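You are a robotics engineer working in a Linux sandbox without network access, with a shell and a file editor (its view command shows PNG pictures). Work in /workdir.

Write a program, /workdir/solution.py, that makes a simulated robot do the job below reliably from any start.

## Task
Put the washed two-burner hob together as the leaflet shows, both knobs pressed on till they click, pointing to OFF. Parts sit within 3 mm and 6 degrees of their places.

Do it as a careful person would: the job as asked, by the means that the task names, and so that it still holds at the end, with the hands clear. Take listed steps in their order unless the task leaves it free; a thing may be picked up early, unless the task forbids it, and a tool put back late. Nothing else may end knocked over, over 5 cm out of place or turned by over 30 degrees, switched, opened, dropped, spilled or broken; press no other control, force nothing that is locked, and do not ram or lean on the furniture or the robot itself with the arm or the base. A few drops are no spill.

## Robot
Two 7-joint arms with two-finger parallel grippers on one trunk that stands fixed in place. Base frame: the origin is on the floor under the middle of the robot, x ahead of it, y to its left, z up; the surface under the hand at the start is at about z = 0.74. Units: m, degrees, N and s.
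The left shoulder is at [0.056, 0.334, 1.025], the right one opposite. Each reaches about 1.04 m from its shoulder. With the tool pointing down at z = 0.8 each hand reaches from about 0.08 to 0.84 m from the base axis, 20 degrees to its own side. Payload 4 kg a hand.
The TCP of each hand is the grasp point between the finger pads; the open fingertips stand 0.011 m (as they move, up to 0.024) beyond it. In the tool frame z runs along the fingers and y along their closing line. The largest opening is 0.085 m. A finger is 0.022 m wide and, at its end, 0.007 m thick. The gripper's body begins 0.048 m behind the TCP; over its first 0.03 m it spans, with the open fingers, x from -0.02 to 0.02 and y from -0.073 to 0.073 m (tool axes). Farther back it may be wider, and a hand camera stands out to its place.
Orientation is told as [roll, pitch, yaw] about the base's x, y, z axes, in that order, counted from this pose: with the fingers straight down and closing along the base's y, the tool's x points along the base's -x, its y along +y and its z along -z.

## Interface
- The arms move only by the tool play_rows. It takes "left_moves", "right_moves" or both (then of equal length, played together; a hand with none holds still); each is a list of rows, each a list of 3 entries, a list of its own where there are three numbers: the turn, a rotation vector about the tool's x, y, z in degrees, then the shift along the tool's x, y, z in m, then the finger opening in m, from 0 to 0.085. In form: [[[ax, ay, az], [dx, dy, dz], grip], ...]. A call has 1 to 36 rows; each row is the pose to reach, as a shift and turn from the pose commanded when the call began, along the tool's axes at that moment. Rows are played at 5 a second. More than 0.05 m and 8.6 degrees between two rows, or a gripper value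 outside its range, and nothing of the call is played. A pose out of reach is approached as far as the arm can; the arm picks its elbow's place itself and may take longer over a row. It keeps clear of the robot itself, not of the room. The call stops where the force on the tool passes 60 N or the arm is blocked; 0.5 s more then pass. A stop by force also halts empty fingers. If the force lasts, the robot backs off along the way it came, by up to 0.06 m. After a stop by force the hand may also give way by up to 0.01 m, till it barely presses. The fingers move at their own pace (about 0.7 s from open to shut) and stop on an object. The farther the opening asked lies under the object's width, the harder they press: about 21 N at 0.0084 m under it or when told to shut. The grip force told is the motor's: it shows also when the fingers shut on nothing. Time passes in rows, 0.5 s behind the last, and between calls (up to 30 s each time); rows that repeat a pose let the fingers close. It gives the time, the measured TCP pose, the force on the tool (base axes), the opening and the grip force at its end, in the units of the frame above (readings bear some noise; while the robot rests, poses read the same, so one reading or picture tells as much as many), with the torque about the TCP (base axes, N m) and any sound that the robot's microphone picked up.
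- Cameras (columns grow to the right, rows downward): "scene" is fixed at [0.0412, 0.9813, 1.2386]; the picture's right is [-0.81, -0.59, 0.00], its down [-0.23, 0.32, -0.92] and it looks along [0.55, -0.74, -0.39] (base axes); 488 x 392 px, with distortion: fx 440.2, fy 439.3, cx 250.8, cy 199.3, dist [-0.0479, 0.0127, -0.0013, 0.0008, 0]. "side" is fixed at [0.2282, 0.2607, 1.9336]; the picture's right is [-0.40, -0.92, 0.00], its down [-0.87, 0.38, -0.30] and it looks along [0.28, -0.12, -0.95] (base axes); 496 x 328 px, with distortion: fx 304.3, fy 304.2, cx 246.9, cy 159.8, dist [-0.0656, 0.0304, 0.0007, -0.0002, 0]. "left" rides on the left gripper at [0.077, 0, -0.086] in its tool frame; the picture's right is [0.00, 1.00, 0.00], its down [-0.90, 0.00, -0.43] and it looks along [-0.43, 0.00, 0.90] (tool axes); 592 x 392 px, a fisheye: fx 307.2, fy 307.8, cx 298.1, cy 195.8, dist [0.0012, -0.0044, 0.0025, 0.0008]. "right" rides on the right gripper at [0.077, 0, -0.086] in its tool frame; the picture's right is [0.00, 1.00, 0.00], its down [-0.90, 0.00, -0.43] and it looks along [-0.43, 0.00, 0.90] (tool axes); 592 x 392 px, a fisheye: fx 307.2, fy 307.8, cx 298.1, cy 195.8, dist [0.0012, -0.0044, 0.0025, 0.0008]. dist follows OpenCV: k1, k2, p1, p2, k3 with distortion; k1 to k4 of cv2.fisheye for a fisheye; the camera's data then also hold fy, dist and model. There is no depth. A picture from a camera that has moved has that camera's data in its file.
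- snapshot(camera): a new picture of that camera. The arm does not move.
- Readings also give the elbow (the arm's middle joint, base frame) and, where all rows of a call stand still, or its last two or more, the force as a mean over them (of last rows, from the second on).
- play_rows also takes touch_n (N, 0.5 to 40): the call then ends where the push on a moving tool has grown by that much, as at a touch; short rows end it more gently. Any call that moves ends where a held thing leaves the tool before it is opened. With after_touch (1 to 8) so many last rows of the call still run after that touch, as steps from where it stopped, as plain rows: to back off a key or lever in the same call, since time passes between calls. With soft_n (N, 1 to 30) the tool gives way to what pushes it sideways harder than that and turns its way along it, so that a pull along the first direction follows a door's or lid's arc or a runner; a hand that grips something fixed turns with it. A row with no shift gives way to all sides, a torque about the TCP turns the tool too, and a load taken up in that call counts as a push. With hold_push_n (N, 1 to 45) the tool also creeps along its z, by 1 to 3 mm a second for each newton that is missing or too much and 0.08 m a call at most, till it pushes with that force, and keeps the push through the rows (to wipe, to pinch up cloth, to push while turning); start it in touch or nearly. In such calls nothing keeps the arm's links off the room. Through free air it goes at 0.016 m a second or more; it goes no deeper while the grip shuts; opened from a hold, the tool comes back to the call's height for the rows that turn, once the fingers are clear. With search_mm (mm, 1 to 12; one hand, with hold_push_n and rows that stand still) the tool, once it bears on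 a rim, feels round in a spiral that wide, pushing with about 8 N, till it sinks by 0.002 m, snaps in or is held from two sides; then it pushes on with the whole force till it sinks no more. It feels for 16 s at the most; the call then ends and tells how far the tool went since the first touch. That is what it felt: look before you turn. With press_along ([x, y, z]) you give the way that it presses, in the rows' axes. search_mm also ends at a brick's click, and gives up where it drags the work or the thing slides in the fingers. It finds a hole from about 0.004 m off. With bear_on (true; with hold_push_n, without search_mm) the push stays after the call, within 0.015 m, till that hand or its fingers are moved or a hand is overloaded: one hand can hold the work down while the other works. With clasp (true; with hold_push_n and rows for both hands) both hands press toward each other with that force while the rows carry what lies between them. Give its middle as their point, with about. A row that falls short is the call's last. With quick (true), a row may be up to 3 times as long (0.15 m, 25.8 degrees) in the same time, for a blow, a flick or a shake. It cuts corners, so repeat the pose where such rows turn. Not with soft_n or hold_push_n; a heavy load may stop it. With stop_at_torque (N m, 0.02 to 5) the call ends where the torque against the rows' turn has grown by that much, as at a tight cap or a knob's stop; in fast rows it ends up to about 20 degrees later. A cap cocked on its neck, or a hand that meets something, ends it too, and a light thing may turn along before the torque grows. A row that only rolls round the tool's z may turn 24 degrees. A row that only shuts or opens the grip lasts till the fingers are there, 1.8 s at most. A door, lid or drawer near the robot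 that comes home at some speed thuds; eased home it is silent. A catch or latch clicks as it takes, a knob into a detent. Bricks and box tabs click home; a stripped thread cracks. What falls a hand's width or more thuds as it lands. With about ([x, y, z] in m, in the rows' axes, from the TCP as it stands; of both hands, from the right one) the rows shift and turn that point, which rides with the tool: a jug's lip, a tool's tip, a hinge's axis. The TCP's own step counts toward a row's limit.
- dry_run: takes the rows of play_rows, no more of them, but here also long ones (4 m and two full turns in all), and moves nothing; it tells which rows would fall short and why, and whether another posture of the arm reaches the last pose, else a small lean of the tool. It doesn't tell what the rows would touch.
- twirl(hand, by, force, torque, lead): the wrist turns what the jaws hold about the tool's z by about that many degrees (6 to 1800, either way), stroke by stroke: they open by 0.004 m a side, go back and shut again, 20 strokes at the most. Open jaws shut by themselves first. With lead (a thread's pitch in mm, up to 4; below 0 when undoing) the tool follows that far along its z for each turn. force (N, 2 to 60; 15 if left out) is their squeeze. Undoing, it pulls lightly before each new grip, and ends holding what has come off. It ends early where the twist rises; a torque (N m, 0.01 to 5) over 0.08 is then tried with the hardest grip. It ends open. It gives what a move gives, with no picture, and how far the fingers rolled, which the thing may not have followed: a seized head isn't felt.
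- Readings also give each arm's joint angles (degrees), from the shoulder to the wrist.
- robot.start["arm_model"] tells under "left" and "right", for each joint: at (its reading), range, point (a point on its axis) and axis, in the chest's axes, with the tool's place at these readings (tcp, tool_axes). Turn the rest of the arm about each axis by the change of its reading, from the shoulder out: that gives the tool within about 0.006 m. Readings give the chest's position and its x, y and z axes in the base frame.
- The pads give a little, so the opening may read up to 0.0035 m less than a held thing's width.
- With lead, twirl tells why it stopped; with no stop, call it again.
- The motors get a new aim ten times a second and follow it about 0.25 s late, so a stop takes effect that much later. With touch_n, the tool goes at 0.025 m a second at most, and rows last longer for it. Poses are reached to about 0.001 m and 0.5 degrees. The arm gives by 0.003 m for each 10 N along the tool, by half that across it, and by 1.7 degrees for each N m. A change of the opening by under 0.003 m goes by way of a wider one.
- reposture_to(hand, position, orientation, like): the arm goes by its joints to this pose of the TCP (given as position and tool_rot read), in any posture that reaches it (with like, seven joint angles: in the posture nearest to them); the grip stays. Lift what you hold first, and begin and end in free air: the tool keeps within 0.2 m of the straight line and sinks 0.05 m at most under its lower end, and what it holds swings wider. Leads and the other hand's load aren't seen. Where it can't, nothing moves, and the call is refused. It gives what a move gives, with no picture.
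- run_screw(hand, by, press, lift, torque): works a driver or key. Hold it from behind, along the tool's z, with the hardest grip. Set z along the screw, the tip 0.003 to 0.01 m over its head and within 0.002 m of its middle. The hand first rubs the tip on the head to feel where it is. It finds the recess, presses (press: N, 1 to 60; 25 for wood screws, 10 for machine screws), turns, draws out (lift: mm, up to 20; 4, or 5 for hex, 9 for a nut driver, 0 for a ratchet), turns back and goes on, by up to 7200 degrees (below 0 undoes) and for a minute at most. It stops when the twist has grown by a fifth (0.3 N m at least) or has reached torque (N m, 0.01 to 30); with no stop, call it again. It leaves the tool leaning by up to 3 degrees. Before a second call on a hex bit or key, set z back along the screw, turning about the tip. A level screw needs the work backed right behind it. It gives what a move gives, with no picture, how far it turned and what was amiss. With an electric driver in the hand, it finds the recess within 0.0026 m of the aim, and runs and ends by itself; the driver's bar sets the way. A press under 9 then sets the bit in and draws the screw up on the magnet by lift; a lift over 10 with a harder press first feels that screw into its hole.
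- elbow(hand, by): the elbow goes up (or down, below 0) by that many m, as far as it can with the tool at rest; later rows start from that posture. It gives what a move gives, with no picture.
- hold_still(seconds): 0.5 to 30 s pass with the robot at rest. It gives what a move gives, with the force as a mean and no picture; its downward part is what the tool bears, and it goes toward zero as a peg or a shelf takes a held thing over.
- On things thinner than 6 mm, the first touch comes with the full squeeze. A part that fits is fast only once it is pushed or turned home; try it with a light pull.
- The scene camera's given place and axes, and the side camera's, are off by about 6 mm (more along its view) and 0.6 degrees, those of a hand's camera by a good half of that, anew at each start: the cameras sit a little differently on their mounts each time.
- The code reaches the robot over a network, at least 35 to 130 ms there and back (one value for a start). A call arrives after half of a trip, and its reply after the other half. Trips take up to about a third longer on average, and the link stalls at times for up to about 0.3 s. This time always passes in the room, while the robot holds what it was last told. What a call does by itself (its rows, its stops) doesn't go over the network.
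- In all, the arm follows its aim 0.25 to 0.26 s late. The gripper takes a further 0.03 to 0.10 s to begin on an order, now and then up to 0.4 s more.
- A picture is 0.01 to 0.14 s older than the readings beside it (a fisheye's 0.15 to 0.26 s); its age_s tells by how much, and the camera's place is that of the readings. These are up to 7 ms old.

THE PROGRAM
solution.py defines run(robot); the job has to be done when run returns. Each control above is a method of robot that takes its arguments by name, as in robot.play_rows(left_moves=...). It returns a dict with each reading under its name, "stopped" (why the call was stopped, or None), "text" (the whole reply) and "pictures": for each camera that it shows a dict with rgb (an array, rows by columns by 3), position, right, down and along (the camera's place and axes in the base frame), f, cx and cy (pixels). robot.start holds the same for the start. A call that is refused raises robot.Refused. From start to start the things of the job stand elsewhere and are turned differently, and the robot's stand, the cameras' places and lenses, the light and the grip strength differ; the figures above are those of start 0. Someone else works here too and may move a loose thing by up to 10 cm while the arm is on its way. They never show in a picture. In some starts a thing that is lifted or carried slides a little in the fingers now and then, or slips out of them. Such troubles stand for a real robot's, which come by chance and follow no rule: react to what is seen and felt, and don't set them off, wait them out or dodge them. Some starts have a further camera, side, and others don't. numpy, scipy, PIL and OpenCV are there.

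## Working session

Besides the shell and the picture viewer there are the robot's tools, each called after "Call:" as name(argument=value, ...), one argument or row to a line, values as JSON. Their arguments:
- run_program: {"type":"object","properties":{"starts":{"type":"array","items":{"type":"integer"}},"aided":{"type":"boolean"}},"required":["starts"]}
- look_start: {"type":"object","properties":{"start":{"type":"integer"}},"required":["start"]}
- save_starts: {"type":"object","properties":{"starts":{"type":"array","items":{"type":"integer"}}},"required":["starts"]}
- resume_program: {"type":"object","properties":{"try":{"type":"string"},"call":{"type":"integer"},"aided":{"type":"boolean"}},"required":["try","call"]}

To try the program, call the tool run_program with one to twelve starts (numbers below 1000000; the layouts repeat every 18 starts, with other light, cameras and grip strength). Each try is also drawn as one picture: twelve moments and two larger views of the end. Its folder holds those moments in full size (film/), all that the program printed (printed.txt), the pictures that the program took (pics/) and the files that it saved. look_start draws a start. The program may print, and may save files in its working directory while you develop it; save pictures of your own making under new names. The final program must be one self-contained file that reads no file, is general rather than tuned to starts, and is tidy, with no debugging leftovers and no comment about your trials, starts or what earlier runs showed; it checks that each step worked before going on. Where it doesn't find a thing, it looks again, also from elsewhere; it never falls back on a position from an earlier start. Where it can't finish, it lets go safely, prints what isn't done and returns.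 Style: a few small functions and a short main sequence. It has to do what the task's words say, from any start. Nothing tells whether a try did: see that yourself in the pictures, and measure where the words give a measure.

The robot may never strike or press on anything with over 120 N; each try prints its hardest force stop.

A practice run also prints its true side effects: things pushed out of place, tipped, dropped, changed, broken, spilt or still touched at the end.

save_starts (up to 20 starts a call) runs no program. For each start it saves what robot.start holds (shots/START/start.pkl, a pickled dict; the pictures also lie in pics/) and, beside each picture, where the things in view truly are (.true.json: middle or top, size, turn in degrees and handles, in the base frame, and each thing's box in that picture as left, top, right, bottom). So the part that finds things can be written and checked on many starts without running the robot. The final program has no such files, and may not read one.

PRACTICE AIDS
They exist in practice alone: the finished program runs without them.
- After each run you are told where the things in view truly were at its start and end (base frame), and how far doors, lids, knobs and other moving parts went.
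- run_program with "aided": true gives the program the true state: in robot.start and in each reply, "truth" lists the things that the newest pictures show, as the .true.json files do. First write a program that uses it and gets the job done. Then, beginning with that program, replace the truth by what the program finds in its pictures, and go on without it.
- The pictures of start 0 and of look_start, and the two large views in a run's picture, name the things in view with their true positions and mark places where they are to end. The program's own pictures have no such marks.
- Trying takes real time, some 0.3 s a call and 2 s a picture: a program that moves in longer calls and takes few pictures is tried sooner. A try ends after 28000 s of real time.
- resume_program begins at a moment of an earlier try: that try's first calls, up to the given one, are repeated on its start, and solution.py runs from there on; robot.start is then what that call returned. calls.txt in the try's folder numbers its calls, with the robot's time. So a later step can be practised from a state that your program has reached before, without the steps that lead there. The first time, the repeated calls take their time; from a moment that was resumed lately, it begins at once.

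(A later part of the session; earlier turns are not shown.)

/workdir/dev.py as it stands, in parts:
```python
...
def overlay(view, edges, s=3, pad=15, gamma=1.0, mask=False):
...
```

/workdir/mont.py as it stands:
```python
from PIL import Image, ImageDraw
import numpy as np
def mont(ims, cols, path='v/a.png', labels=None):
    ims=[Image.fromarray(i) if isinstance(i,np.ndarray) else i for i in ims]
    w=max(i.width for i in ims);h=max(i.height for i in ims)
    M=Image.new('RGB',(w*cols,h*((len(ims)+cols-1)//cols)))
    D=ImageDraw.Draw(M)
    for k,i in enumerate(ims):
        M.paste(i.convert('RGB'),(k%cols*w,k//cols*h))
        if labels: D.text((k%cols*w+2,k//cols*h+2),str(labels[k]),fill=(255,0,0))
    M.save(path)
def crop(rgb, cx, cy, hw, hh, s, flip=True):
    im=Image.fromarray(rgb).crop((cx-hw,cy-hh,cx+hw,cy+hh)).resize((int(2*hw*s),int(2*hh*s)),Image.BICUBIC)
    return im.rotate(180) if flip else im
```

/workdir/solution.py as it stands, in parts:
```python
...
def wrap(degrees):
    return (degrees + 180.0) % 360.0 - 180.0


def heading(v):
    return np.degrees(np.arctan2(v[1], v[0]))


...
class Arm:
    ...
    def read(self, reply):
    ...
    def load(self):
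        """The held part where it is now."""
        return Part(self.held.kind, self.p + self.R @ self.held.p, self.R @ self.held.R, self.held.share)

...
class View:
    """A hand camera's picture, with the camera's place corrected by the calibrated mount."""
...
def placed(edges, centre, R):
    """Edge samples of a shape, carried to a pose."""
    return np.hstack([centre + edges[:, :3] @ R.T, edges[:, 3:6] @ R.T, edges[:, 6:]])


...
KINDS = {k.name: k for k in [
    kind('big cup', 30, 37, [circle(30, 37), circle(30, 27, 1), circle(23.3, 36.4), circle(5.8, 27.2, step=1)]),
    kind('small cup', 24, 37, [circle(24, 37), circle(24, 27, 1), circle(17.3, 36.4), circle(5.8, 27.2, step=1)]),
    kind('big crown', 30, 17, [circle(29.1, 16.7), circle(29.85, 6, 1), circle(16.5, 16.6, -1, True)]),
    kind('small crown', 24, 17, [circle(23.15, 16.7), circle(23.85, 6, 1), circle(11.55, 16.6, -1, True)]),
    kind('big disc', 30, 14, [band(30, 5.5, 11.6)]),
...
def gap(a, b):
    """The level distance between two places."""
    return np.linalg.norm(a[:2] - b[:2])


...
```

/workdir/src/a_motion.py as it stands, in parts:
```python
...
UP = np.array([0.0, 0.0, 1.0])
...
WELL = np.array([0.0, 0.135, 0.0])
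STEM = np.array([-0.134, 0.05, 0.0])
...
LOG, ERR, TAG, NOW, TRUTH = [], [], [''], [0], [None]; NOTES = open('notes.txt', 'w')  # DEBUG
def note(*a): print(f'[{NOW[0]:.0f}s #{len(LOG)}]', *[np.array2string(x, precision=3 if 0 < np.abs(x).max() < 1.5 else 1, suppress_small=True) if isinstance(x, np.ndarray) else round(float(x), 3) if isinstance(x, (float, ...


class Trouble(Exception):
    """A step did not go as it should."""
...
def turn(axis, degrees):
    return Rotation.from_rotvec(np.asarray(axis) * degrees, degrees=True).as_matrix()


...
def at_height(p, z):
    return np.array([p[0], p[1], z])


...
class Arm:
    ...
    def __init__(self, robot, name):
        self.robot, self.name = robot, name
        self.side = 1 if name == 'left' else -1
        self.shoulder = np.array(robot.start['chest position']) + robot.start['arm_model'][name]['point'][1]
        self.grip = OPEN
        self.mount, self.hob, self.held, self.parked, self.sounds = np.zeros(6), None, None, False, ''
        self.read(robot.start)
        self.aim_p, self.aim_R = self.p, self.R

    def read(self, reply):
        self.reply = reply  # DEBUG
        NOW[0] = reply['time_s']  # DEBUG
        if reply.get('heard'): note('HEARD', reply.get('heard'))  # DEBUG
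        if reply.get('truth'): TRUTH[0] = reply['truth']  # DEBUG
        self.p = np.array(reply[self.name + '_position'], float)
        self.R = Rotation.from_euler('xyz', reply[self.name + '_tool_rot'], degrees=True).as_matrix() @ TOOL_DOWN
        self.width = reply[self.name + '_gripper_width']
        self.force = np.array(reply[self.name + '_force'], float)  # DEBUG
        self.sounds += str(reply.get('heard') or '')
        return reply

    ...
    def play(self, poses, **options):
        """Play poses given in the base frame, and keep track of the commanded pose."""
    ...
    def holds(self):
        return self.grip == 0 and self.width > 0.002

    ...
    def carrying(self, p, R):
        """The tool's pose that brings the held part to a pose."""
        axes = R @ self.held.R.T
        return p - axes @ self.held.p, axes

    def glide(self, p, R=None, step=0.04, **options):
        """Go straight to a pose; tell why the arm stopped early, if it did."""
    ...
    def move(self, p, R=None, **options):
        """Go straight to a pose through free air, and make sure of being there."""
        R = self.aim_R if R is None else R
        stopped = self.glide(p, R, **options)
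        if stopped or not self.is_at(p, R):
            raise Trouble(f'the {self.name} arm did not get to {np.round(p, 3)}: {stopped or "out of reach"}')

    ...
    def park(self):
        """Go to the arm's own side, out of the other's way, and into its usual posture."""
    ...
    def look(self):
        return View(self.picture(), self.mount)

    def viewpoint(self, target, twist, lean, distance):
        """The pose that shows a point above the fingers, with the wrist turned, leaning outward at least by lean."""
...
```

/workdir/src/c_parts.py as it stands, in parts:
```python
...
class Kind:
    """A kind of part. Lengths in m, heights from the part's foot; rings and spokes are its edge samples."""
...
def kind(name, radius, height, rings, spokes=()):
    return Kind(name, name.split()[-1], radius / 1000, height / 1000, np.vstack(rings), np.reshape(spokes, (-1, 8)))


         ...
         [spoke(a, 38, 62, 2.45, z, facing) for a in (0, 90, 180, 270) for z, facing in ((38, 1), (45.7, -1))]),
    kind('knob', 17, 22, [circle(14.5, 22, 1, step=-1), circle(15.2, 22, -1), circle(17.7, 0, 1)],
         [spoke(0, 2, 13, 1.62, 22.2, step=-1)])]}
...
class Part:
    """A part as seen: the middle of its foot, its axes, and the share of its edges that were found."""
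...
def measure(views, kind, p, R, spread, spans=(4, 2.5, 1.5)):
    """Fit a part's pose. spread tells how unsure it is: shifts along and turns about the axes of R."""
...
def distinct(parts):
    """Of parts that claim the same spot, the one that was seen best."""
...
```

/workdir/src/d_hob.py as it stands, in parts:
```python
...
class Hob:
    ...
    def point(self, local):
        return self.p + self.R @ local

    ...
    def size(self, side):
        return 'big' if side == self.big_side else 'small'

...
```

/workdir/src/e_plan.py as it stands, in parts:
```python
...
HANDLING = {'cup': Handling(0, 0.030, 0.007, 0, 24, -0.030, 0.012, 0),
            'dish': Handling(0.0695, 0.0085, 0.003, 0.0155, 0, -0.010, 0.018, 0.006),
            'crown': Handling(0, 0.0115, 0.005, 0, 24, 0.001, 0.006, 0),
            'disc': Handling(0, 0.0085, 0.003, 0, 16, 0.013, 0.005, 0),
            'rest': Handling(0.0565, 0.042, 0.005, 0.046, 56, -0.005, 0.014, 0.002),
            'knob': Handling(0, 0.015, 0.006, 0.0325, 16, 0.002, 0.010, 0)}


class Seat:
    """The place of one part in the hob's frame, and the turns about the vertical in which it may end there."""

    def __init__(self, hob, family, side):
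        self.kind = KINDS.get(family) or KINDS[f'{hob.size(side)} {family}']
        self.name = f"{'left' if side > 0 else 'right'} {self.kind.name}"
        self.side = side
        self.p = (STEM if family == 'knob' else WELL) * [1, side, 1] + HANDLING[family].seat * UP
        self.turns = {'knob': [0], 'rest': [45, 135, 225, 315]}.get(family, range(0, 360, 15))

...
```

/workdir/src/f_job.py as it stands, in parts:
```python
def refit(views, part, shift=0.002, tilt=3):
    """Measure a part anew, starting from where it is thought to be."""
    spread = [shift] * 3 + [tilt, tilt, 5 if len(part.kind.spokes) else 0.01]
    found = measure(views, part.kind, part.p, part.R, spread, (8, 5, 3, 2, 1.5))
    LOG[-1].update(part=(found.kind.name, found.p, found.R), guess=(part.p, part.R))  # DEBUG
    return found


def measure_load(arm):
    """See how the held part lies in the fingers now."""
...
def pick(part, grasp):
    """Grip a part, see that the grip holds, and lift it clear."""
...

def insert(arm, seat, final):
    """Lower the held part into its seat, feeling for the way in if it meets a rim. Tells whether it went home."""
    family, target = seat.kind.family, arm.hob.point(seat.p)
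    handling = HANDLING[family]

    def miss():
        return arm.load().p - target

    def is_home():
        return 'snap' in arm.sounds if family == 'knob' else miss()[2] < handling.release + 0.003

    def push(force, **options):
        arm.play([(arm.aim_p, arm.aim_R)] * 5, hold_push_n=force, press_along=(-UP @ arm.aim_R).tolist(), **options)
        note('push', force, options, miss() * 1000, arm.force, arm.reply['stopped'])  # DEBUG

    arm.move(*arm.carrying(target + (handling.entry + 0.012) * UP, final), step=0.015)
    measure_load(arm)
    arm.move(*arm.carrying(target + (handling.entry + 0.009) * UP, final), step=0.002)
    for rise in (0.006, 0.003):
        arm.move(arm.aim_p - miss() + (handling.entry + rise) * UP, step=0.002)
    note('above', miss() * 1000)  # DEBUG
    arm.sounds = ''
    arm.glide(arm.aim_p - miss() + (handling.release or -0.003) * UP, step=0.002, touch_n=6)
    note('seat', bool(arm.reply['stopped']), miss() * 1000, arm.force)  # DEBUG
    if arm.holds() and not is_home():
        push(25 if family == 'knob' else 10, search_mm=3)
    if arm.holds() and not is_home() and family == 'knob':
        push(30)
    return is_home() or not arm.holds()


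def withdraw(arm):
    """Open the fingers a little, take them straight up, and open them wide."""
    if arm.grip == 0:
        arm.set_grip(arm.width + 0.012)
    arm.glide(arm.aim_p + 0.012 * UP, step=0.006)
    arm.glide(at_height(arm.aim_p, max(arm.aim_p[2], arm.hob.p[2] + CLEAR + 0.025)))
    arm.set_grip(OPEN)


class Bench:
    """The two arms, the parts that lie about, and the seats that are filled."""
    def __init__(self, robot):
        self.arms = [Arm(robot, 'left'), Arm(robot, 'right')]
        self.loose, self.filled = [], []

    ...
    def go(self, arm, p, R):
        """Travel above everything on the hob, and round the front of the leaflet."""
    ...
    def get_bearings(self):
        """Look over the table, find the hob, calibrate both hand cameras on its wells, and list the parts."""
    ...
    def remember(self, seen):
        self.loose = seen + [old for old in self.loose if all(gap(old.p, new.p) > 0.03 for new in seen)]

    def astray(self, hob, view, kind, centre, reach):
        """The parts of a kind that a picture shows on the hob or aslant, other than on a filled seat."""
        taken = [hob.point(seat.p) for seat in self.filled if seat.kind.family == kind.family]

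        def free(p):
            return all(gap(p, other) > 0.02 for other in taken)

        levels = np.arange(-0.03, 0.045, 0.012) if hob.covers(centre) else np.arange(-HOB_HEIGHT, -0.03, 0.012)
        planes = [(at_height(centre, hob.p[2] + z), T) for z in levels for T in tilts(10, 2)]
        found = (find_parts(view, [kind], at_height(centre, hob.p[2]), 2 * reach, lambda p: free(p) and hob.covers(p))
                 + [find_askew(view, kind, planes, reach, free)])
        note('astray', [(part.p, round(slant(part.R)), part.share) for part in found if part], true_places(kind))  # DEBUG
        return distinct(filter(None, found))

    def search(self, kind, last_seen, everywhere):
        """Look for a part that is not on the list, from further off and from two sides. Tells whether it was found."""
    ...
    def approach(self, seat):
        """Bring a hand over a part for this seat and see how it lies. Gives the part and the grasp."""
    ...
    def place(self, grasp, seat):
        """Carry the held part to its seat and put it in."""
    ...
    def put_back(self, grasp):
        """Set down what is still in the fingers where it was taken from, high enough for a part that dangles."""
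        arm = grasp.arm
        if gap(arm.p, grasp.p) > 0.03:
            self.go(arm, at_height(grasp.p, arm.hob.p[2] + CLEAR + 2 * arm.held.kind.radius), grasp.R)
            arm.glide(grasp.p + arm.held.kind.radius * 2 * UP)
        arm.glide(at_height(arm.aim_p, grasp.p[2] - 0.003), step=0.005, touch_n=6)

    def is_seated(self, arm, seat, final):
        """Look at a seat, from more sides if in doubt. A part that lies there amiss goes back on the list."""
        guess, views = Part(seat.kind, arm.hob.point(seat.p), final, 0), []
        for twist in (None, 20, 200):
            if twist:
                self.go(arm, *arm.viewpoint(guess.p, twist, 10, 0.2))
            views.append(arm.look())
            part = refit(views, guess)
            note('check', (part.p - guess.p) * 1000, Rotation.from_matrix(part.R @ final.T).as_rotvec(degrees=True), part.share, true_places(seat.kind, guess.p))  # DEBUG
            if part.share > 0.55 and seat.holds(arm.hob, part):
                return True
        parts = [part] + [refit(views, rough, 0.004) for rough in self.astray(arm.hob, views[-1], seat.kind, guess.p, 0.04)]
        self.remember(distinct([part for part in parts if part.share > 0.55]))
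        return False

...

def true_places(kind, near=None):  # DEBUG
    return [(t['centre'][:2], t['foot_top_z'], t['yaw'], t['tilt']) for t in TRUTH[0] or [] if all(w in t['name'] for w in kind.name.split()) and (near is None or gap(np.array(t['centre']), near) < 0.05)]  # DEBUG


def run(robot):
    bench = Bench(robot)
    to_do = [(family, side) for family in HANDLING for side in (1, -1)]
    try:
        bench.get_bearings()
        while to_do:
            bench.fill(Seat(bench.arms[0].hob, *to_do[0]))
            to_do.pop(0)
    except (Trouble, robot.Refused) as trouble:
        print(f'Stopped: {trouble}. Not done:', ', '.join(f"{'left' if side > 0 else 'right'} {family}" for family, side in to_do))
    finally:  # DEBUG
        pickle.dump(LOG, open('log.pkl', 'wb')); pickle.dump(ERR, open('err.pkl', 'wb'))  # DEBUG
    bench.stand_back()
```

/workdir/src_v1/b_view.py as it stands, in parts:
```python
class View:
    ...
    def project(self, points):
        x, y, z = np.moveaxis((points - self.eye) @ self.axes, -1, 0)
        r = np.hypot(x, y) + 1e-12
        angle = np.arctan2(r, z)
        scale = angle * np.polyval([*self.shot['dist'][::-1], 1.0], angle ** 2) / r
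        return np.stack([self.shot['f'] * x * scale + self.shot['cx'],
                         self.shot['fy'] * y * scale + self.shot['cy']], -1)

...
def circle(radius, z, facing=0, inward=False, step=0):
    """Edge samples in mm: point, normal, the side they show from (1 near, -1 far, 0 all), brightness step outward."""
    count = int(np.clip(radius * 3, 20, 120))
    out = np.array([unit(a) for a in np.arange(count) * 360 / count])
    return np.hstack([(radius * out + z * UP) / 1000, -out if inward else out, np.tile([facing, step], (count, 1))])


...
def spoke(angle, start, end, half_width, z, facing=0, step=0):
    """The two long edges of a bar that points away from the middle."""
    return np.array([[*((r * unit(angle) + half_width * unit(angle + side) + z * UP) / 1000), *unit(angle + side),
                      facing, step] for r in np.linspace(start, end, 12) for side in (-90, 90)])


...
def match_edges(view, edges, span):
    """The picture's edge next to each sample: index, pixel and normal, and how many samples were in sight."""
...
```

```bash
cd /workdir && cat runs/021_start3/notes.txt | cut -c1-500
```

```text
[60s #12] cal right [ 1.8  1.3 -1.5 -0.   0.2 -0.1] [691.8 122.5 806.7] -0.027 1 0.94
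[92s #16] cal left [-1.   3.6 -6.1 -0.2  0.4  0. ] [690.9 123.9 804.9] -0.004 1 0.919
[92s #16] seen 12 [(0.86, 'small cup'), (0.88, 'dish'), (0.88, 'dish')]
[121s #17] look left [0.483 0.167 0.74 ] [('knob', 0.96, 73), ('knob', 0.96, 2), ('big cup', 0.92, 105), ('big crown', 0.88, 148)]
[130s #18] near [-0.8  0.1 -1.6] 0.857
[132s #18] down False [ 0.361 -0.163 -0.056] lean 0.004 twist 196.289 cost 0.382
[134s #18] grip 32.6 42.7
[138s #19] in hand [ 0.95  -1.124  1.318] [0.732 0.143 0.855] 0.829 w 32.6
[140s #20] in hand [-0.13  -0.143  0.086] [-0.091  0.282  0.114] 0.833 w 32.6
[169s #20] curve [3. 0. 0.] 0 13.1:-0.6 13.2:0.5 12.0:0.4 11.2:0.2 11.2:0.2 10.1:1.0 10.1:0.4 9.0:-0.2 9.1:0.1 8.1:-0.4 8.2:0.7 8.2:0.4 8.2:3.3 8.2:4.3 8.2:6.1 8.1:7.6 8.1:8.2 8.1:9.3 [-1.5 -0.1  9.3] w 32.6
[172s #21] in hand [-0.253 -0.205 -0.138] [0.316 0.057 0.039] 0.831 w 32.6
[203s #21] curve [0. 3. 0.] 0 13.9:0.5 12.8:0.1 12.8:-0.4 11.8:0.0 10.8:-0.5 10.8:-0.1 10.8:1.1 9.8:-0.8 8.8:0.4 8.9:-0.2 8.9:0.3 7.9:1.1 7.9:3.1 7.9:3.6 7.9:4.5 7.9:6.2 7.9:7.1 7.8:8.7 7.8:9.7 [-1.2 -1.2  9.7] w 32.6
[206s #22] in hand [0.326 0.11  0.416] [-0.14  -0.234  0.645] 0.821 w 32.6
[257s #22] curve [0. 0. 0.] 25 13.6:0.4 12.6:-0.6 12.5:0.0 11.5:0.0 11.6:1.4 10.5:0.3 10.0:0.1 9.0:0.1 7.9:0.9 8.0:0.7 8.0:0.9 8.0:1.1 6.4:-0.1 6.5:0.2 6.0:1.5 5.8:2.4 3.8:0.3 3.9:0.5 2.6:0.4 1.5:0.2 1.5:-0.5 0.6:-0.1 -0.7:0.4 -0.6:0.2 -0.7:-0.3 -1.1:1.8 -1.2:1.9 -1.4:2.7 -2.0:3.8 -2.0:4.1 -2.1:7.2 -2.1:6.6 -2.1:8.4 -2.1:10.8 [-1.  -1.4 10.8] w 32.6
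[260s #23] in hand [ 0.653  0.282 -0.735] [-0.306  0.683  0.532] 0.844 w 32.6
[303s #23] HEARD snap
[303s #23] curve [0. 0. 0.] 0 14.6:-1.4 13.5:0.1 13.5:-0.4 12.0:0.0 11.0:-0.5 11.0:-0.4 11.0:-0.4 10.2:-0.9 9.2:0.1 9.2:-0.4 7.9:0.2 7.1:0.2 7.1:0.7 5.6:-0.8 5.7:-0.4 4.9:-1.4 4.9:-0.1 3.9:-0.1 3.9:0.5 2.8:-0.1 2.8:-0.8 1.6:-0.9 0.9:-0.8 1.0:0.3 -0.2:1.6 -0.6:1.0 -0.7:2.9 -1.3:3.3[snap] [ 1.  -0.5  3.3] w 32.6
[304s #24] truth [([0.557, 0.173], [0.808, 0.83], -90.0, 0)]
[311s #24] HEARD pop
[311s #24] pull -1.3:3.1 -1.3:-0.1 -1.3:-4.5 -1.3:-5.4 1.9:0.2[pop]
[314s #25] in hand [-0.542 -0.12   0.314] [0.098 0.408 1.167] 0.816 w 32.2
[356s #25] HEARD snap
[356s #25] curve [0. 0. 0.] 6 12.9:0.0 12.9:-0.5 11.9:-0.4 10.9:-0.9 10.9:-0.3 9.9:-0.8 8.5:-1.1 8.6:-1.3 8.6:-0.7 7.7:-0.9 7.0:-0.6 7.0:0.2 6.9:2.1 6.7:2.7 6.1:4.4 4.1:-0.5 4.2:-0.7 4.1:0.5 3.5:0.4 3.3:0.1 2.6:-0.3 1.6:0.7 1.4:0.5 0.1:-0.4 -0.4:1.3 -0.4:-0.6 -2.0:0.9[snap] [-2.6 -0.9  0.9] w 32.2
[357s #26] truth [([0.557, 0.173], [0.808, 0.83], -84.0, 1)]
[367s #26] HEARD pop
[367s #26] pull -2.0:-0.4 -2.0:-1.9 -2.0:-3.4 -2.0:-6.2 -2.0:-7.8 -2.0:-6.8 3.8:-0.1[pop]
[370s #27] in hand [ 0.185 -0.123 -0.03 ] [-0.213 -0.024  0.745] 0.789 w 32.2
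[408s #27] HEARD snap
[408s #27] curve [0. 0. 0.] -6 12.6:-0.9 12.7:0.0 11.8:-0.8 10.7:1.0 10.7:-0.5 9.6:0.1 8.7:-0.4 8.7:0.2 8.7:-0.5 7.6:0.8 6.7:0.1 5.6:0.1 5.7:0.3 4.8:0.1 3.8:-1.1 3.9:1.1 3.0:0.1 1.7:0.9 1.7:0.2 0.7:0.0 0.8:0.3 -0.3:-0.1 -0.3:0.2 -0.7:2.0 -1.7:0.0[snap] [-0.5  1.6  0. ] w 32.2
[410s #28] truth [([0.557, 0.173], [0.808, 0.83], -96.0, 0)]
[418s #28] HEARD pop
[418s #28] pull -1.7:1.4 -1.7:-0.7 -1.7:-4.1 -1.7:-6.3 -1.7:-6.6 2.8:-1.4[pop]
[421s #29] in hand [-0.01   0.15  -0.066] [0.3 0.3 1.7] 0.818 w 32.2
[465s #29] HEARD snap
[465s #29] curve [0. 0. 0.] 12 14.6:-0.2 13.8:1.1 12.6:0.1 12.6:0.6 12.6:1.5 11.3:0.2 10.1:1.1 9.1:1.9 9.2:0.8 9.1:1.0 8.0:0.7 7.0:1.2 7.1:1.6 6.4:3.0 5.2:1.1 4.4:1.5 4.3:1.0 3.6:0.8 2.9:1.6 2.7:2.4 1.7:1.3 0.5:1.4 0.3:1.9 -0.2:3.3 -0.2:2.2 -0.5:4.2 -0.5:2.6 -1.4:4.3[snap] [-0.1 -0.5  4.3] w 32.2
[466s #30] truth [([0.557, 0.173], [0.808, 0.83], -78.0, 0)]
[476s #30] HEARD pop
[476s #30] pull -1.4:2.1 -1.4:0.9 -1.4:0.1 -1.4:-2.1 -1.4:-2.3 -1.4:-3.7 -1.4:-5.6 4.8:0.7[pop]
[480s #31] in hand [ 0.385  0.208 -0.233] [-0.505  0.56   0.745] 0.896 w 32.2
[519s #31] HEARD snap
[519s #31] curve [1. 0. 0.] 0 13.3:0.0 12.3:0.1 12.3:-0.2 11.2:0.2 10.3:1.0 10.0:0.0 9.8:-1.0 8.8:0.6 8.7:0.2 8.2:1.1 7.0:0.2 6.5:1.0 6.5:0.2 5.3:-0.1 4.5:0.0 4.6:0.6 4.6:0.7 3.1:0.8 3.1:0.9 1.2:-0.1 1.3:0.3 0.2:0.5 0.3:0.7 0.3:1.3 -0.3:1.8 -0.6:2.6[snap] [-0.3  1.   2.6] w 32.2
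[520s #32] truth [([0.557, 0.173], [0.808, 0.83], -90.0, 0)]
[526s #32] HEARD pop
[526s #32] pull -1.4:0.9 -1.4:-3.0 -1.4:-5.3 1.8:0.0[pop]
[529s #33] in hand [-0.14  -0.156  0.152] [-0.042  0.001  0.206] 0.789 w 32.2
[572s #33] HEARD snap
[572s #33] curve [-1.  0.  0.] 0 13.8:-0.5 13.8:0.2 13.0:-0.5 11.9:-1.0 11.9:-1.2 10.8:-1.1 9.9:-0.8 8.7:-0.2 8.7:-0.4 7.7:-1.3 7.7:-0.9 6.5:-0.6 6.5:-0.4 5.5:-0.4 5.4:-0.8 5.4:-0.7 4.3:-0.3 4.4:-0.9 2.3:-0.2 2.4:0.3 2.5:0.1 1.6:-0.8 0.2:-0.4 0.3:-0.9 -0.5:0.7 -0.8:2.8 -0.8:2.0 -1.6:1.8[snap] [ 0.9 -1.9  1.8] w 32.2
[573s #34] truth [([0.557, 0.173], [0.808, 0.83], -90.0, 0)]
[580s #34] HEARD pop
[580s #34] pull -1.6:0.2 -1.6:-1.8 -1.6:-4.8 -1.6:-6.1 1.9:-0.5[pop]
[583s #35] in hand [ 0.051 -0.142  0.001] [ 0.784  0.181 -0.003] 0.76 w 32.2
[626s #35] HEARD snap
[626s #35] curve [0. 1. 0.] 0 13.2:-0.4 13.1:1.2 12.0:-0.3 11.9:0.0 10.8:-1.1 10.8:-0.4 9.7:-0.1 9.8:-0.5 9.8:-0.5 8.5:0.0 7.6:0.3 6.6:-1.0 6.7:0.3 5.6:0.3 5.7:0.4 4.3:-0.7 4.4:0.3 3.6:0.4 2.4:-0.2 2.5:-0.6 1.4:0.8 1.2:0.0 1.2:0.5 -0.0:0.7 -0.4:0.6 -0.6:2.1 -0.8:3.0 -1.7:1.2[snap] [-1.4  2.9  1.2] w 32.2
[627s #36] truth [([0.557, 0.173], [0.808, 0.83], -90.0, 1)]
[635s #36] HEARD pop
[635s #36] pull -1.7:1.7 -1.7:-1.0 -1.7:-1.4 -1.7:-5.8 -1.7:-7.6 3.8:0.4[pop]
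[638s #37] in hand [ 0.242 -0.254 -0.394] [ 0.265 -0.157  0.785] 0.773 w 32.2
[681s #37] HEARD snap
[681s #37] curve [ 0. -1.  0.] 0 14.5:-0.2 13.3:0.4 13.3:-0.3 11.6:-0.3 10.5:0.4 10.5:0.2 9.5:-0.1 9.5:0.4 8.4:0.2 8.4:0.3 7.7:1.0 7.4:3.1 7.0:3.4 6.7:4.7 4.6:-0.9 4.7:0.7 4.2:0.7 3.8:0.4 3.6:0.0 2.9:0.4 2.1:1.0 1.9:-0.3 1.2:-0.2 1.0:0.2 0.4:0.6 -0.0:2.0 -0.4:3.5 -1.1:3.1[snap] [-1.4  1.9  3.1] w 32.2
[682s #38] truth [([0.557, 0.173], [0.808, 0.83], -89.0, 0)]
[693s #38] HEARD pop
[693s #38] pull -1.1:0.7 -1.1:-1.3 -1.1:-1.6 -1.1:-3.2 -1.1:-4.8 -1.1:-4.6 -1.1:-6.9 3.5:0.0[pop]
[696s #39] in hand [ 0.086  0.098 -0.12 ] [ 0.073 -0.014  0.068] 0.76 w 32.2
[736s #39] HEARD snap
[736s #39] curve [0.  1.8 0. ] 0 12.9:1.4 12.9:0.7 12.0:-0.1 11.0:0.3 10.2:0.6 9.0:-0.1 9.0:-0.1 8.7:-0.3 8.4:-0.6 7.6:0.7 7.6:0.8 7.2:2.5 7.2:2.8 7.0:4.3 3.9:1.7 3.8:0.4 3.7:0.9 3.0:0.2 2.8:0.7 1.7:1.9 1.5:1.3 0.5:0.9 0.4:0.9 0.1:1.9 -0.0:2.6 -1.0:2.4[snap] [ 2.4 -5.2  2.4] w 32.2
[737s #40] truth [([0.557, 0.173], [0.808, 0.83], -89.0, 0)]
[746s #40] HEARD pop
[746s #40] pull -1.0:1.8 -1.0:-0.9 -1.0:-1.2 -1.0:-3.0 -1.0:-4.0 -1.0:-6.2 3.3:0.1[pop]
[750s #41] in hand [0.262 0.251 0.5  ] [0.134 0.178 0.068] 0.763 w 32.2
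[793s #41] HEARD snap
[793s #41] curve [ 0.  -1.8  0. ] 0 13.5:-0.6 12.9:0.3 12.9:-0.8 11.4:-0.2 10.3:0.0 9.5:0.3 9.5:-0.2 9.5:0.0 8.6:0.1 8.5:0.1 7.4:0.2 6.5:1.3 6.0:-0.9 6.1:0.2 6.0:1.4 4.9:-0.3 4.8:0.7 3.9:2.1 3.3:1.1 2.5:1.3 1.2:1.1 1.1:0.7 0.3:1.0 0.2:1.0 -0.0:0.4 -0.6:1.7 -0.6:2.5 -1.3:2.5[snap] [-1.1  2.6  2.5] w 32.2
[794s #42] truth [([0.557, 0.173], [0.808, 0.83], -89.0, 0)]
[801s #42] HEARD pop
[801s #42] pull -1.3:0.4 -1.3:-0.2 -1.3:-1.6 -1.3:-5.6 2.6:-0.6[pop]
[804s #43] in hand [-0.348 -0.196 -0.158] [-0.011 -0.053  0.009] 0.76 w 32.2
```

```bash
cd /workdir && cp solution_good_019.py solution.py && cat > t14.py <<'EOF'
exec(open('dev.py').read())
rows=[];ims=[];labs=[]
for d in sorted(glob.glob('runs/01[49]_*')+glob.glob('runs/021_*')):
    L=pickle.load(open(d+'/log.pkl','rb'))
    for i,s in enumerate(L):
        if s.get('part',('',))[0]!='knob' or not s.get('truth'): continue
        n,p,R=s['part']
        T=[t for t in s['truth'] if 'knob' in t['name'] and gap(np.array(t['centre']),p)<0.01]
        if not T: continue
        rows.append((d,i,s,p,R,T[0]))
pickle.dump(rows,open('knobs.pkl','wb'))
for d,i,s,p,R,t in rows:
    print(d,i+1,'w %.0f'%(s['width']*1000),'err %.1f'%wrap(heading(R[:,0])-90-t['yaw']),t['tilt'],'dist %.3f'%np.linalg.norm(s['position']-p))
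for d,i,s,p,R,t in rows[::4][:16]:
    ims.append(overlay(View(s,s['mount']),placed(KINDS['knob'].edges,p,R),s=300,pad=10,gamma=0.7)); labs.append(f'{d[5:]} {i+1}')
mont(ims,4,labels=labs)
EOF
python t14.py
```

```text
runs/014_start2 79 w 51 err 2.4 0 dist 0.165
runs/014_start2 80 w 32 err 2.5 0 dist 0.143
runs/014_start2 81 w 32 err 2.7 1 dist 0.142
runs/014_start2 82 w 85 err 1.5 0 dist 0.173
runs/014_start2 84 w 52 err -1.0 0 dist 0.162
runs/014_start2 85 w 33 err 0.6 0 dist 0.141
runs/014_start2 86 w 33 err 0.6 1 dist 0.141
runs/014_start2 87 w 85 err -0.7 0 dist 0.171
runs/019_start0 70 w 52 err 0.5 0 dist 0.164
runs/019_start0 71 w 32 err -0.2 0 dist 0.142
runs/019_start0 72 w 32 err -0.2 1 dist 0.141
runs/019_start0 73 w 85 err 0.2 0 dist 0.178
runs/019_start0 75 w 52 err 0.4 0 dist 0.159
runs/019_start0 76 w 32 err 1.5 1 dist 0.142
runs/019_start0 77 w 32 err 3.2 1 dist 0.142
runs/019_start0 78 w 85 err 2.3 0 dist 0.183
runs/019_start15 88 w 52 err -2.5 0 dist 0.161
runs/019_start15 89 w 33 err -3.2 0 dist 0.143
runs/019_start15 90 w 33 err -3.3 1 dist 0.143
runs/019_start15 91 w 85 err -2.5 0 dist 0.182
runs/019_start15 93 w 53 err -0.1 0 dist 0.163
runs/019_start15 94 w 31 err 0.7 0 dist 0.141
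runs/019_start15 95 w 31 err -0.4 1 dist 0.146
runs/019_start15 96 w 85 err -0.4 0 dist 0.182
runs/019_start3 73 w 52 err 0.5 0 dist 0.163
runs/019_start3 74 w 32 err 0.7 1 dist 0.142
runs/019_start3 75 w 32 err 0.5 1 dist 0.142
runs/019_start3 76 w 85 err 0.9 0 dist 0.183
runs/019_start3 77 w 85 err 0.8 0 dist 0.200
runs/019_start3 79 w 53 err 0.9 0 dist 0.161
runs/019_start3 80 w 32 err 0.5 0 dist 0.142
runs/019_start3 81 w 32 err 1.1 1 dist 0.142
runs/019_start3 82 w 85 err 0.5 0 dist 0.183
runs/019_start4 70 w 52 err -1.8 0 dist 0.164
runs/019_start4 71 w 32 err -0.5 0 dist 0.142
runs/019_start4 72 w 32 err 0.1 0 dist 0.142
runs/019_start4 73 w 85 err -0.2 0 dist 0.183
runs/019_start4 75 w 52 err 1.2 0 dist 0.164
runs/019_start4 76 w 32 err 0.8 0 dist 0.143
runs/019_start4 77 w 32 err 0.6 1 dist 0.143
runs/019_start4 78 w 85 err -0.1 0 dist 0.180
runs/021_start3 18 w 53 err -0.9 0 dist 0.163
runs/021_start3 19 w 33 err 0.1 0 dist 0.141
runs/021_start3 20 w 33 err -0.3 1 dist 0.141
runs/021_start3 21 w 33 err -0.3 1 dist 0.141
runs/021_start3 22 w 33 err -0.4 1 dist 0.142
runs/021_start3 23 w 33 err 0.2 1 dist 0.141
runs/021_start3 25 w 32 err -0.0 1 dist 0.141
runs/021_start3 27 w 32 err 0.2 1 dist 0.141
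runs/021_start3 29 w 32 err -0.5 1 dist 0.141
runs/021_start3 31 w 32 err -0.8 1 dist 0.141
runs/021_start3 33 w 32 err -0.0 1 dist 0.141
runs/021_start3 35 w 32 err -0.1 0 dist 0.141
runs/021_start3 37 w 32 err -0.8 1 dist 0.141
runs/021_start3 39 w 32 err -0.9 1 dist 0.141
runs/021_start3 41 w 32 err -1.1 1 dist 0.141
runs/021_start3 43 w 32 err -1.1 1 dist 0.141
```

View /workdir/v/a.png

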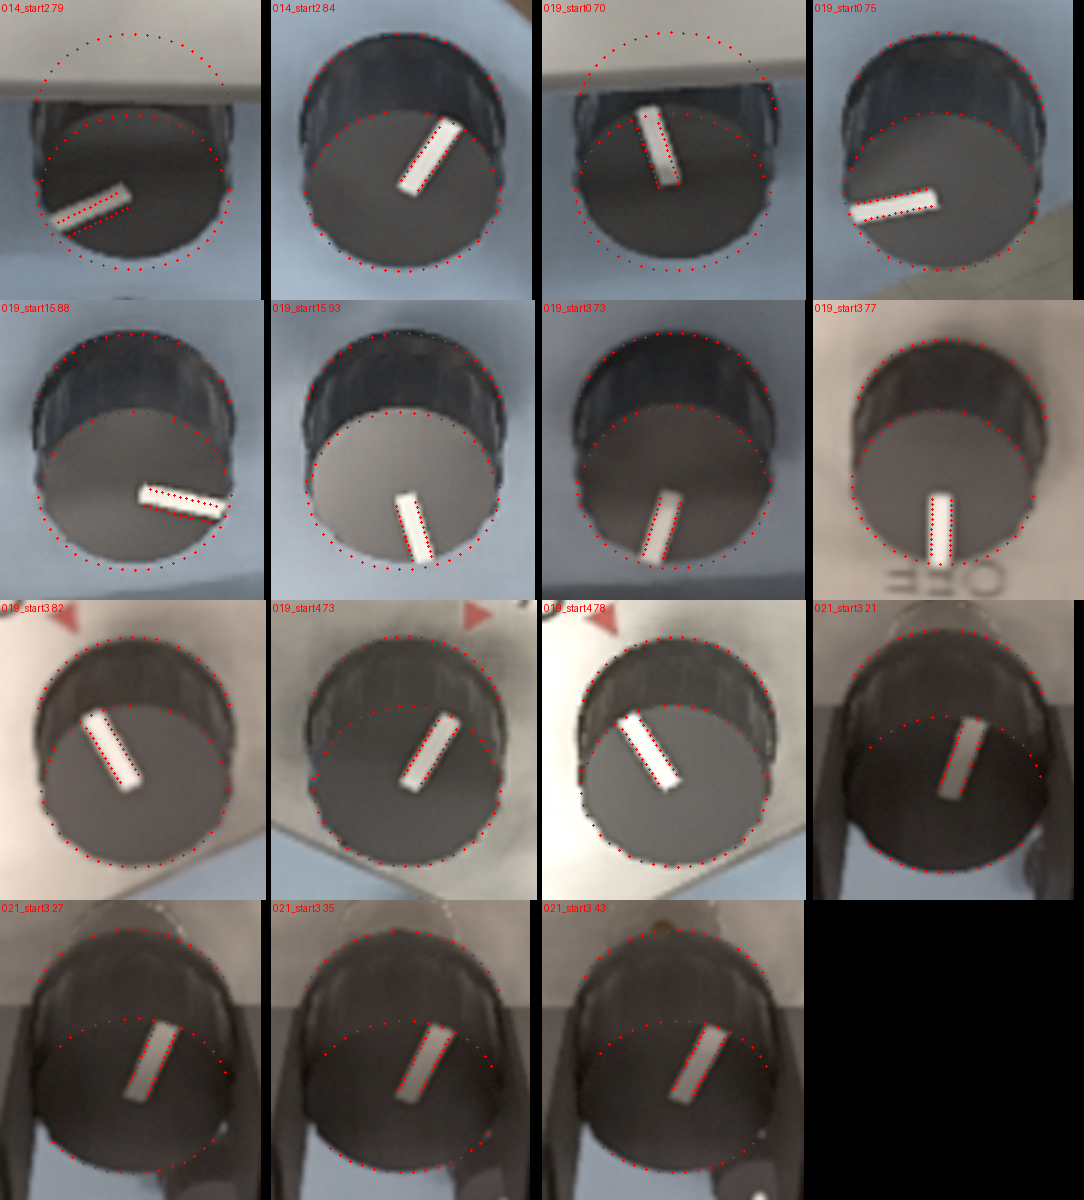

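```bash
cd /workdir && cat > t15.py <<'EOF'
exec(open('dev.py').read())
rows=pickle.load(open('knobs.pkl','rb'))
rows=[r for k,r in enumerate(rows) if not ('021' in r[0] and k%3)]
V=[View(s,s['mount']) for d,i,s,p,R,t in rows]
def K(g): return kind('knob',17,22,[circle(g[0],g[1],1,step=-1),circle(g[2],g[1],-1),circle(g[3],0,1)],[spoke(0,2,13,g[4],g[5],step=-1)])
def ev(k,free=False):
    out=[];res=[]
    for v,(d,i,s,p,R,t) in zip(V,rows):
        f=measure([v],k,p,R,[0.002]*3+[1,1,5],(3,2,1.5))
        idx,pix,ac,n=match_edges(v,placed(k.edges,f.p,f.R),1.5)
        m=np.sum((v.project(placed(k.edges,f.p,f.R)[idx,:3])-pix)*ac,1)
        res.append((np.sum(np.minimum(m**2,0.64))+0.64*(n-len(idx)))/n)
        R2=f.R
        if free:
            mk=Kind('m','m',0,0,np.zeros((0,8)),k.spokes)
            R2=measure([v],mk,f.p,f.R,[1e-6,0.001,1e-6,1e-3,1e-3,8],(2,1.5,1.5)).R
        out.append((wrap(heading(R2[:,0])-90-t['yaw']),(f.p[2]-t['foot_top_z'][0])*1000,f.share))
    out=np.array(out)
    return np.mean(res),out
g=np.array([14.5,22,15.2,17.7,1.62,22.2])
def show(g,free):
    r,o=ev(K(g),free); print(g,free,'res %.4f'%r,'yaw rms %.2f max %.1f'%(np.sqrt(np.mean(o[:,0]**2)),np.abs(o[:,0]).max()),'dz %.2f+-%.2f'%(o[:,1].mean(),o[:,1].std()),'share %.2f'%o[:,2].mean(),flush=True); return o
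show(g,False); show(g,True)
best=ev(K(g))[0]
for step in (0.4,0.2):
  for rep in range(2):
    for j in (0,1,2,4,5):
        for sgn in (1,-1):
            while True:
                h=g.copy(); h[j]+=sgn*step*(0.3 if j==4 else 1)
                r=ev(K(h))[0]
                if r<best-1e-4: best,g=r,h
                else: break
  show(g,False); o=show(g,True)
print(np.round(o[:,0],1))
EOF
time python t15.py
```

```text
[14.5  22.   15.2  17.7   1.62 22.2 ] False res 0.1245 yaw rms 1.40 max 3.3 dz -2.21+-1.47 share 0.89
[14.5  22.   15.2  17.7   1.62 22.2 ] True res 0.1245 yaw rms 0.49 max 1.3 dz -2.21+-1.47 share 0.89
[14.5  21.6  14.8  17.7   1.62 22.2 ] False res 0.1101 yaw rms 0.49 max 1.2 dz -0.72+-1.27 share 0.90
[14.5  21.6  14.8  17.7   1.62 22.2 ] True res 0.1101 yaw rms 0.49 max 1.2 dz -0.72+-1.27 share 0.90
[14.3  21.6  14.8  17.7   1.62 22.2 ] False res 0.1070 yaw rms 0.47 max 1.0 dz -0.56+-1.24 share 0.90
[14.3  21.6  14.8  17.7   1.62 22.2 ] True res 0.1070 yaw rms 0.44 max 1.2 dz -0.56+-1.24 share 0.90
[-0.3  0.3  0.7 -0.5  0.5  1.1  0.9 -0.4 -0.1 -0.4 -0.4 -0.1 -0.6 -0.5  0.5  0.3  0.1 -0.1 -0.2  0.4  0.4 -0.5 -0.1  0.1 -0.3 -0.1 -0.2  0.5  1.2  0.1 -0.5 -0.2 -0.2 -0.5  0.   0.1  0.   0.3 -0.
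  0.1 -0.4  0.1 -0.2  0.3  0.2 -0.9]
real	0m41.027s
user	0m40.928s
sys	0m0.249s
```

```bash
cd /workdir && cp -r src src_v2 && python - <<'EOF'
def sub(f,a,b):
    s=open(f).read(); assert s.count(a)==1,(f,a,s.count(a)); open(f,'w').write(s.replace(a,b))
A,C,E,F='src/a_motion.py','src/c_parts.py','src/e_plan.py','src/f_job.py'
sub(C,"[circle(14.5, 22, 1, step=-1), circle(15.2, 22, -1), circle(17.7, 0, 1)]","[circle(14.3, 21.6, 1, step=-1), circle(14.8, 21.6, -1), circle(17.7, 0, 1)]")
sub(A,"self.mount, self.hob, self.held, self.parked, self.sounds = np.zeros(6), None, None, False, ''","self.mount, self.hob, self.held, self.parked, self.clicked = np.zeros(6), None, None, False, False")
sub(A,"        self.sounds += str(reply.get('heard') or '')\n","        heard = str(reply.get('heard'))\n        self.clicked = (self.clicked or 'snap' in heard) and 'pop' not in heard\n")
sub(A,"        if reply.get('truth'): TRUTH[0] = reply['truth']  # DEBUG\n        shot =","        if reply.get('truth'): TRUTH[0] = reply['truth']  # DEBUG\n        if reply.get('heard'): note('HEARD in snapshot', reply.get('heard'))  # DEBUG\n        shot =")
s=open(F).read()
i,j=s.index("def insert("),s.index("def withdraw(")
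s=s[:i]+'''def insert(arm, seat, final):
    """Lower the held part into its seat, feeling for the way in if it meets a rim. Tells whether it went home."""
    handling, target = HANDLING[seat.kind.family], arm.hob.point(seat.p)

    def miss():
        return arm.load().p - target

    def lower():
        arm.glide(arm.aim_p + ((handling.release or -0.006) - miss()[2]) * UP, step=0.002, touch_n=8)
        note('seat', bool(arm.reply['stopped']), miss() * 1000, arm.force)  # DEBUG
        return not arm.holds() or (arm.clicked if seat.clicks else miss()[2] < handling.release + 0.003)

    arm.move(*arm.carrying(target + (handling.entry + 0.012) * UP, final), step=0.015)
    measure_load(arm)
    arm.move(*arm.carrying(target + (handling.entry + 0.009) * UP, final), step=0.002)
    for rise in (0.006, 0.003):
        arm.move(arm.aim_p - miss() + (handling.entry + rise) * UP, step=0.002)
    note('above', miss() * 1000)  # DEBUG
    if lower():
        return True
    arm.play([(arm.aim_p, arm.aim_R)] * 5, hold_push_n=10, search_mm=3, press_along=(-UP @ arm.aim_R).tolist())
    note('push', miss() * 1000, arm.force, arm.reply['stopped'])  # DEBUG
    return not arm.holds() or lower()


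'''+s[j:]
i,j=s.index("    def is_seated("),s.index("def true_places(")
s=s[:i]+'''    def is_seated(self, arm, seat):
        """Look at a seat, from more sides if in doubt. A part that lies there amiss goes back on the list."""
        guess, views = Part(seat.kind, arm.hob.point(seat.p), arm.hob.R @ turn(UP, seat.turns[0]), 0), []
        for twist in (None, 20, 200):
            if twist:
                self.go(arm, *arm.viewpoint(guess.p, twist, 10, 0.2))
            views.append(arm.look())
            part = refit(views, guess)
            note('check', (part.p - guess.p) * 1000, Rotation.from_matrix(part.R @ guess.R.T).as_rotvec(degrees=True), part.share, true_places(seat.kind, guess.p))  # DEBUG
            if part.share > 0.55 and seat.holds(arm.hob, part):
                return True
        self.filled.pop(seat.step, None)
        parts = [part] + [refit(views, rough, 0.004) for rough in self.astray(arm.hob, views[-1], seat.kind, guess.p, 0.04)]
        self.remember(distinct([part for part in parts if part.share > 0.55]))
        return False

    def fill(self, seat):
        """Get a part onto a seat, and try again when something goes wrong."""
        TAG[0] = seat.name; note('=====', TAG[0])  # DEBUG
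        for _ in range(8):
            part, grasp = self.approach(seat)
            arm, known = grasp.arm, len(self.loose)
            arm.clicked = False
            try:
                pick(part, grasp)
                self.place(grasp, seat)
            except Trouble as trouble:
                note('TROUBLE', trouble, arm.p)  # DEBUG
                if arm.holds():
                    self.put_back(grasp)
            last_seen = arm.load().p if arm.grip == 0 else part.p
            withdraw(arm)
            if gap(last_seen, arm.hob.point(seat.p)) < 0.05 and self.is_seated(arm, seat) and arm.clicked >= seat.clicks:
                self.filled[seat.step] = seat
                return
            if len(self.loose) == known:
                self.search(seat.kind, last_seen, False)
        raise Trouble(f'the {seat.name} could not be seated')

    def inspect(self):
        """Look at the topmost parts once more; a seat whose part has shifted counts as open again."""
        for seat in sorted(self.filled.values(), key=lambda seat: seat.side):
            if seat.kind.family in ('disc', 'rest', 'knob'):
                TAG[0] = 'inspect ' + seat.name; note('=====', TAG[0])  # DEBUG
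                arm = self.arms[seat.side < 0]
                self.go(arm, *arm.viewpoint(arm.hob.point(seat.p), 110, 10, 0.22))
                self.is_seated(arm, seat)

    def to_do(self):
        return [step for step in STEPS if step not in self.filled]

    def stand_back(self):
        """Set down whatever is held right where the hand is, and take both hands away."""
        for arm in self.arms:
            try:
                if arm.holds():
                    arm.glide(at_height(arm.aim_p, arm.hob.table), step=0.005, touch_n=6)
                    withdraw(arm)
                if not arm.parked:
                    arm.park()
            except arm.robot.Refused as refusal:
                print(f'The {arm.name} arm stays where it is: {refusal}')


'''+s[j:]
i=s.index("def run(robot)")
s=s[:i]+'''def run(robot):
    bench = Bench(robot)
    try:
        bench.get_bearings()
        for _ in range(3):
            for step in bench.to_do():
                bench.fill(Seat(bench.arms[0].hob, *step))
            bench.inspect()
            if not bench.to_do():
                break
    except (Trouble, robot.Refused) as trouble:
        print('Stopped:', trouble)
    finally:  # DEBUG
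        pickle.dump(LOG, open('log.pkl', 'wb')); pickle.dump(ERR, open('err.pkl', 'wb'))  # DEBUG
    bench.stand_back()
    if bench.to_do():
        print('Not done:', ', '.join(f'{side} {family}' for family, side in bench.to_do()))
'''
s=s.replace("self.loose, self.filled = [], []","self.loose, self.filled = [], {}").replace("for seat in self.filled if","for seat in self.filled.values() if")
open(F,'w').write(s)
sub(E,'''    def __init__(self, hob, family, side):
        self.kind = KINDS.get(family) or KINDS[f'{hob.size(side)} {family}']
        self.name = f"{'left' if side > 0 else 'right'} {self.kind.name}"
        self.side = side
        self.p = (STEM if family == 'knob' else WELL) * [1, side, 1] + HANDLING[family].seat * UP
''','''    def __init__(self, hob, family, side):
        self.step, self.side, self.clicks = (family, side), 1 if side == 'left' else -1, family == 'knob'
        self.kind = KINDS.get(family) or KINDS[f'{hob.size(self.side)} {family}']
        self.name = f'{side} {self.kind.name}'
        self.p = (STEM if family == 'knob' else WELL) * [1, self.side, 1] + HANDLING[family].seat * UP
''')
sub(E,"0.002, 0.010, 0)}\n","0.002, 0.010, 0)}\nSTEPS = [(family, side) for family in HANDLING for side in ('left', 'right')]\n")
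EOF
cat t10.py; ./build.sh
```

```text
exec(open('dev.py').read())
import json,time
class Rb: pass
def layout(st):
    S=pickle.load(open(f'shots/{st}/start.pkl','rb')); rb=Rb(); rb.start=S
    T={}
    for f in glob.glob(f'shots/{st}/pics/*.true.json'):
        j=json.load(open(f)); j=j if isinstance(j,list) else j.get('things',j)
        for t in j: T[t['name'],tuple(t['centre'])]=t
    T=list(T.values())
    hc=[t for t in T if 'hob' in t['name']][0]['centre']
    arms=[Arm(rb,'left'),Arm(rb,'right')]
    for a in arms: a.hob=Hob([hc[0]+0.02,hc[1],0.806],0)
    return arms,[Part(KINDS[n],q,turn(UP,t['yaw']+(90 if n=='knob' else 45)),1) for n,q,t in truth_parts(T)]
if __name__=='__main__':
  for st in range(18):
    arms,parts=layout(st)
    out=[]; t0=time.time(); n0=len(parts)
    for fam in HANDLING:
      for side in (1,-1):
        seat=Seat(arms[0].hob,fam,side)
        c=[p for p in parts if p.kind is seat.kind]
        if not c: continue
        part=max(c,key=lambda p:side*p.p[1]); parts.remove(part)
        g=plan_grasp(arms,part,seat,parts)
        if fam not in ('dish','rest'): continue
        far=Part(part.kind,part.p+[0.1,0,0],part.R,1); g2=plan_grasp(arms,far,seat,[])
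        if g is None: out.append(f'{fam}:NONE {part.p[:2]}'); continue
        cl=clearance(g.p,g.R,g.opening,g.arm.hob,parts)
        out.append(f"{fam[:2]}{'' if g.arm.side==side else '!'} {part.p[:2].round(2)} l{slant(-g.R):.0f} c{cl*1000:.0f} {g.cost:.1f} far:{'-' if g2 is None else round(slant(-g2.R))}")
    print(st,n0,arms[0].hob.p[:2].round(2),' | '.join(out))
1035 solution.py
```

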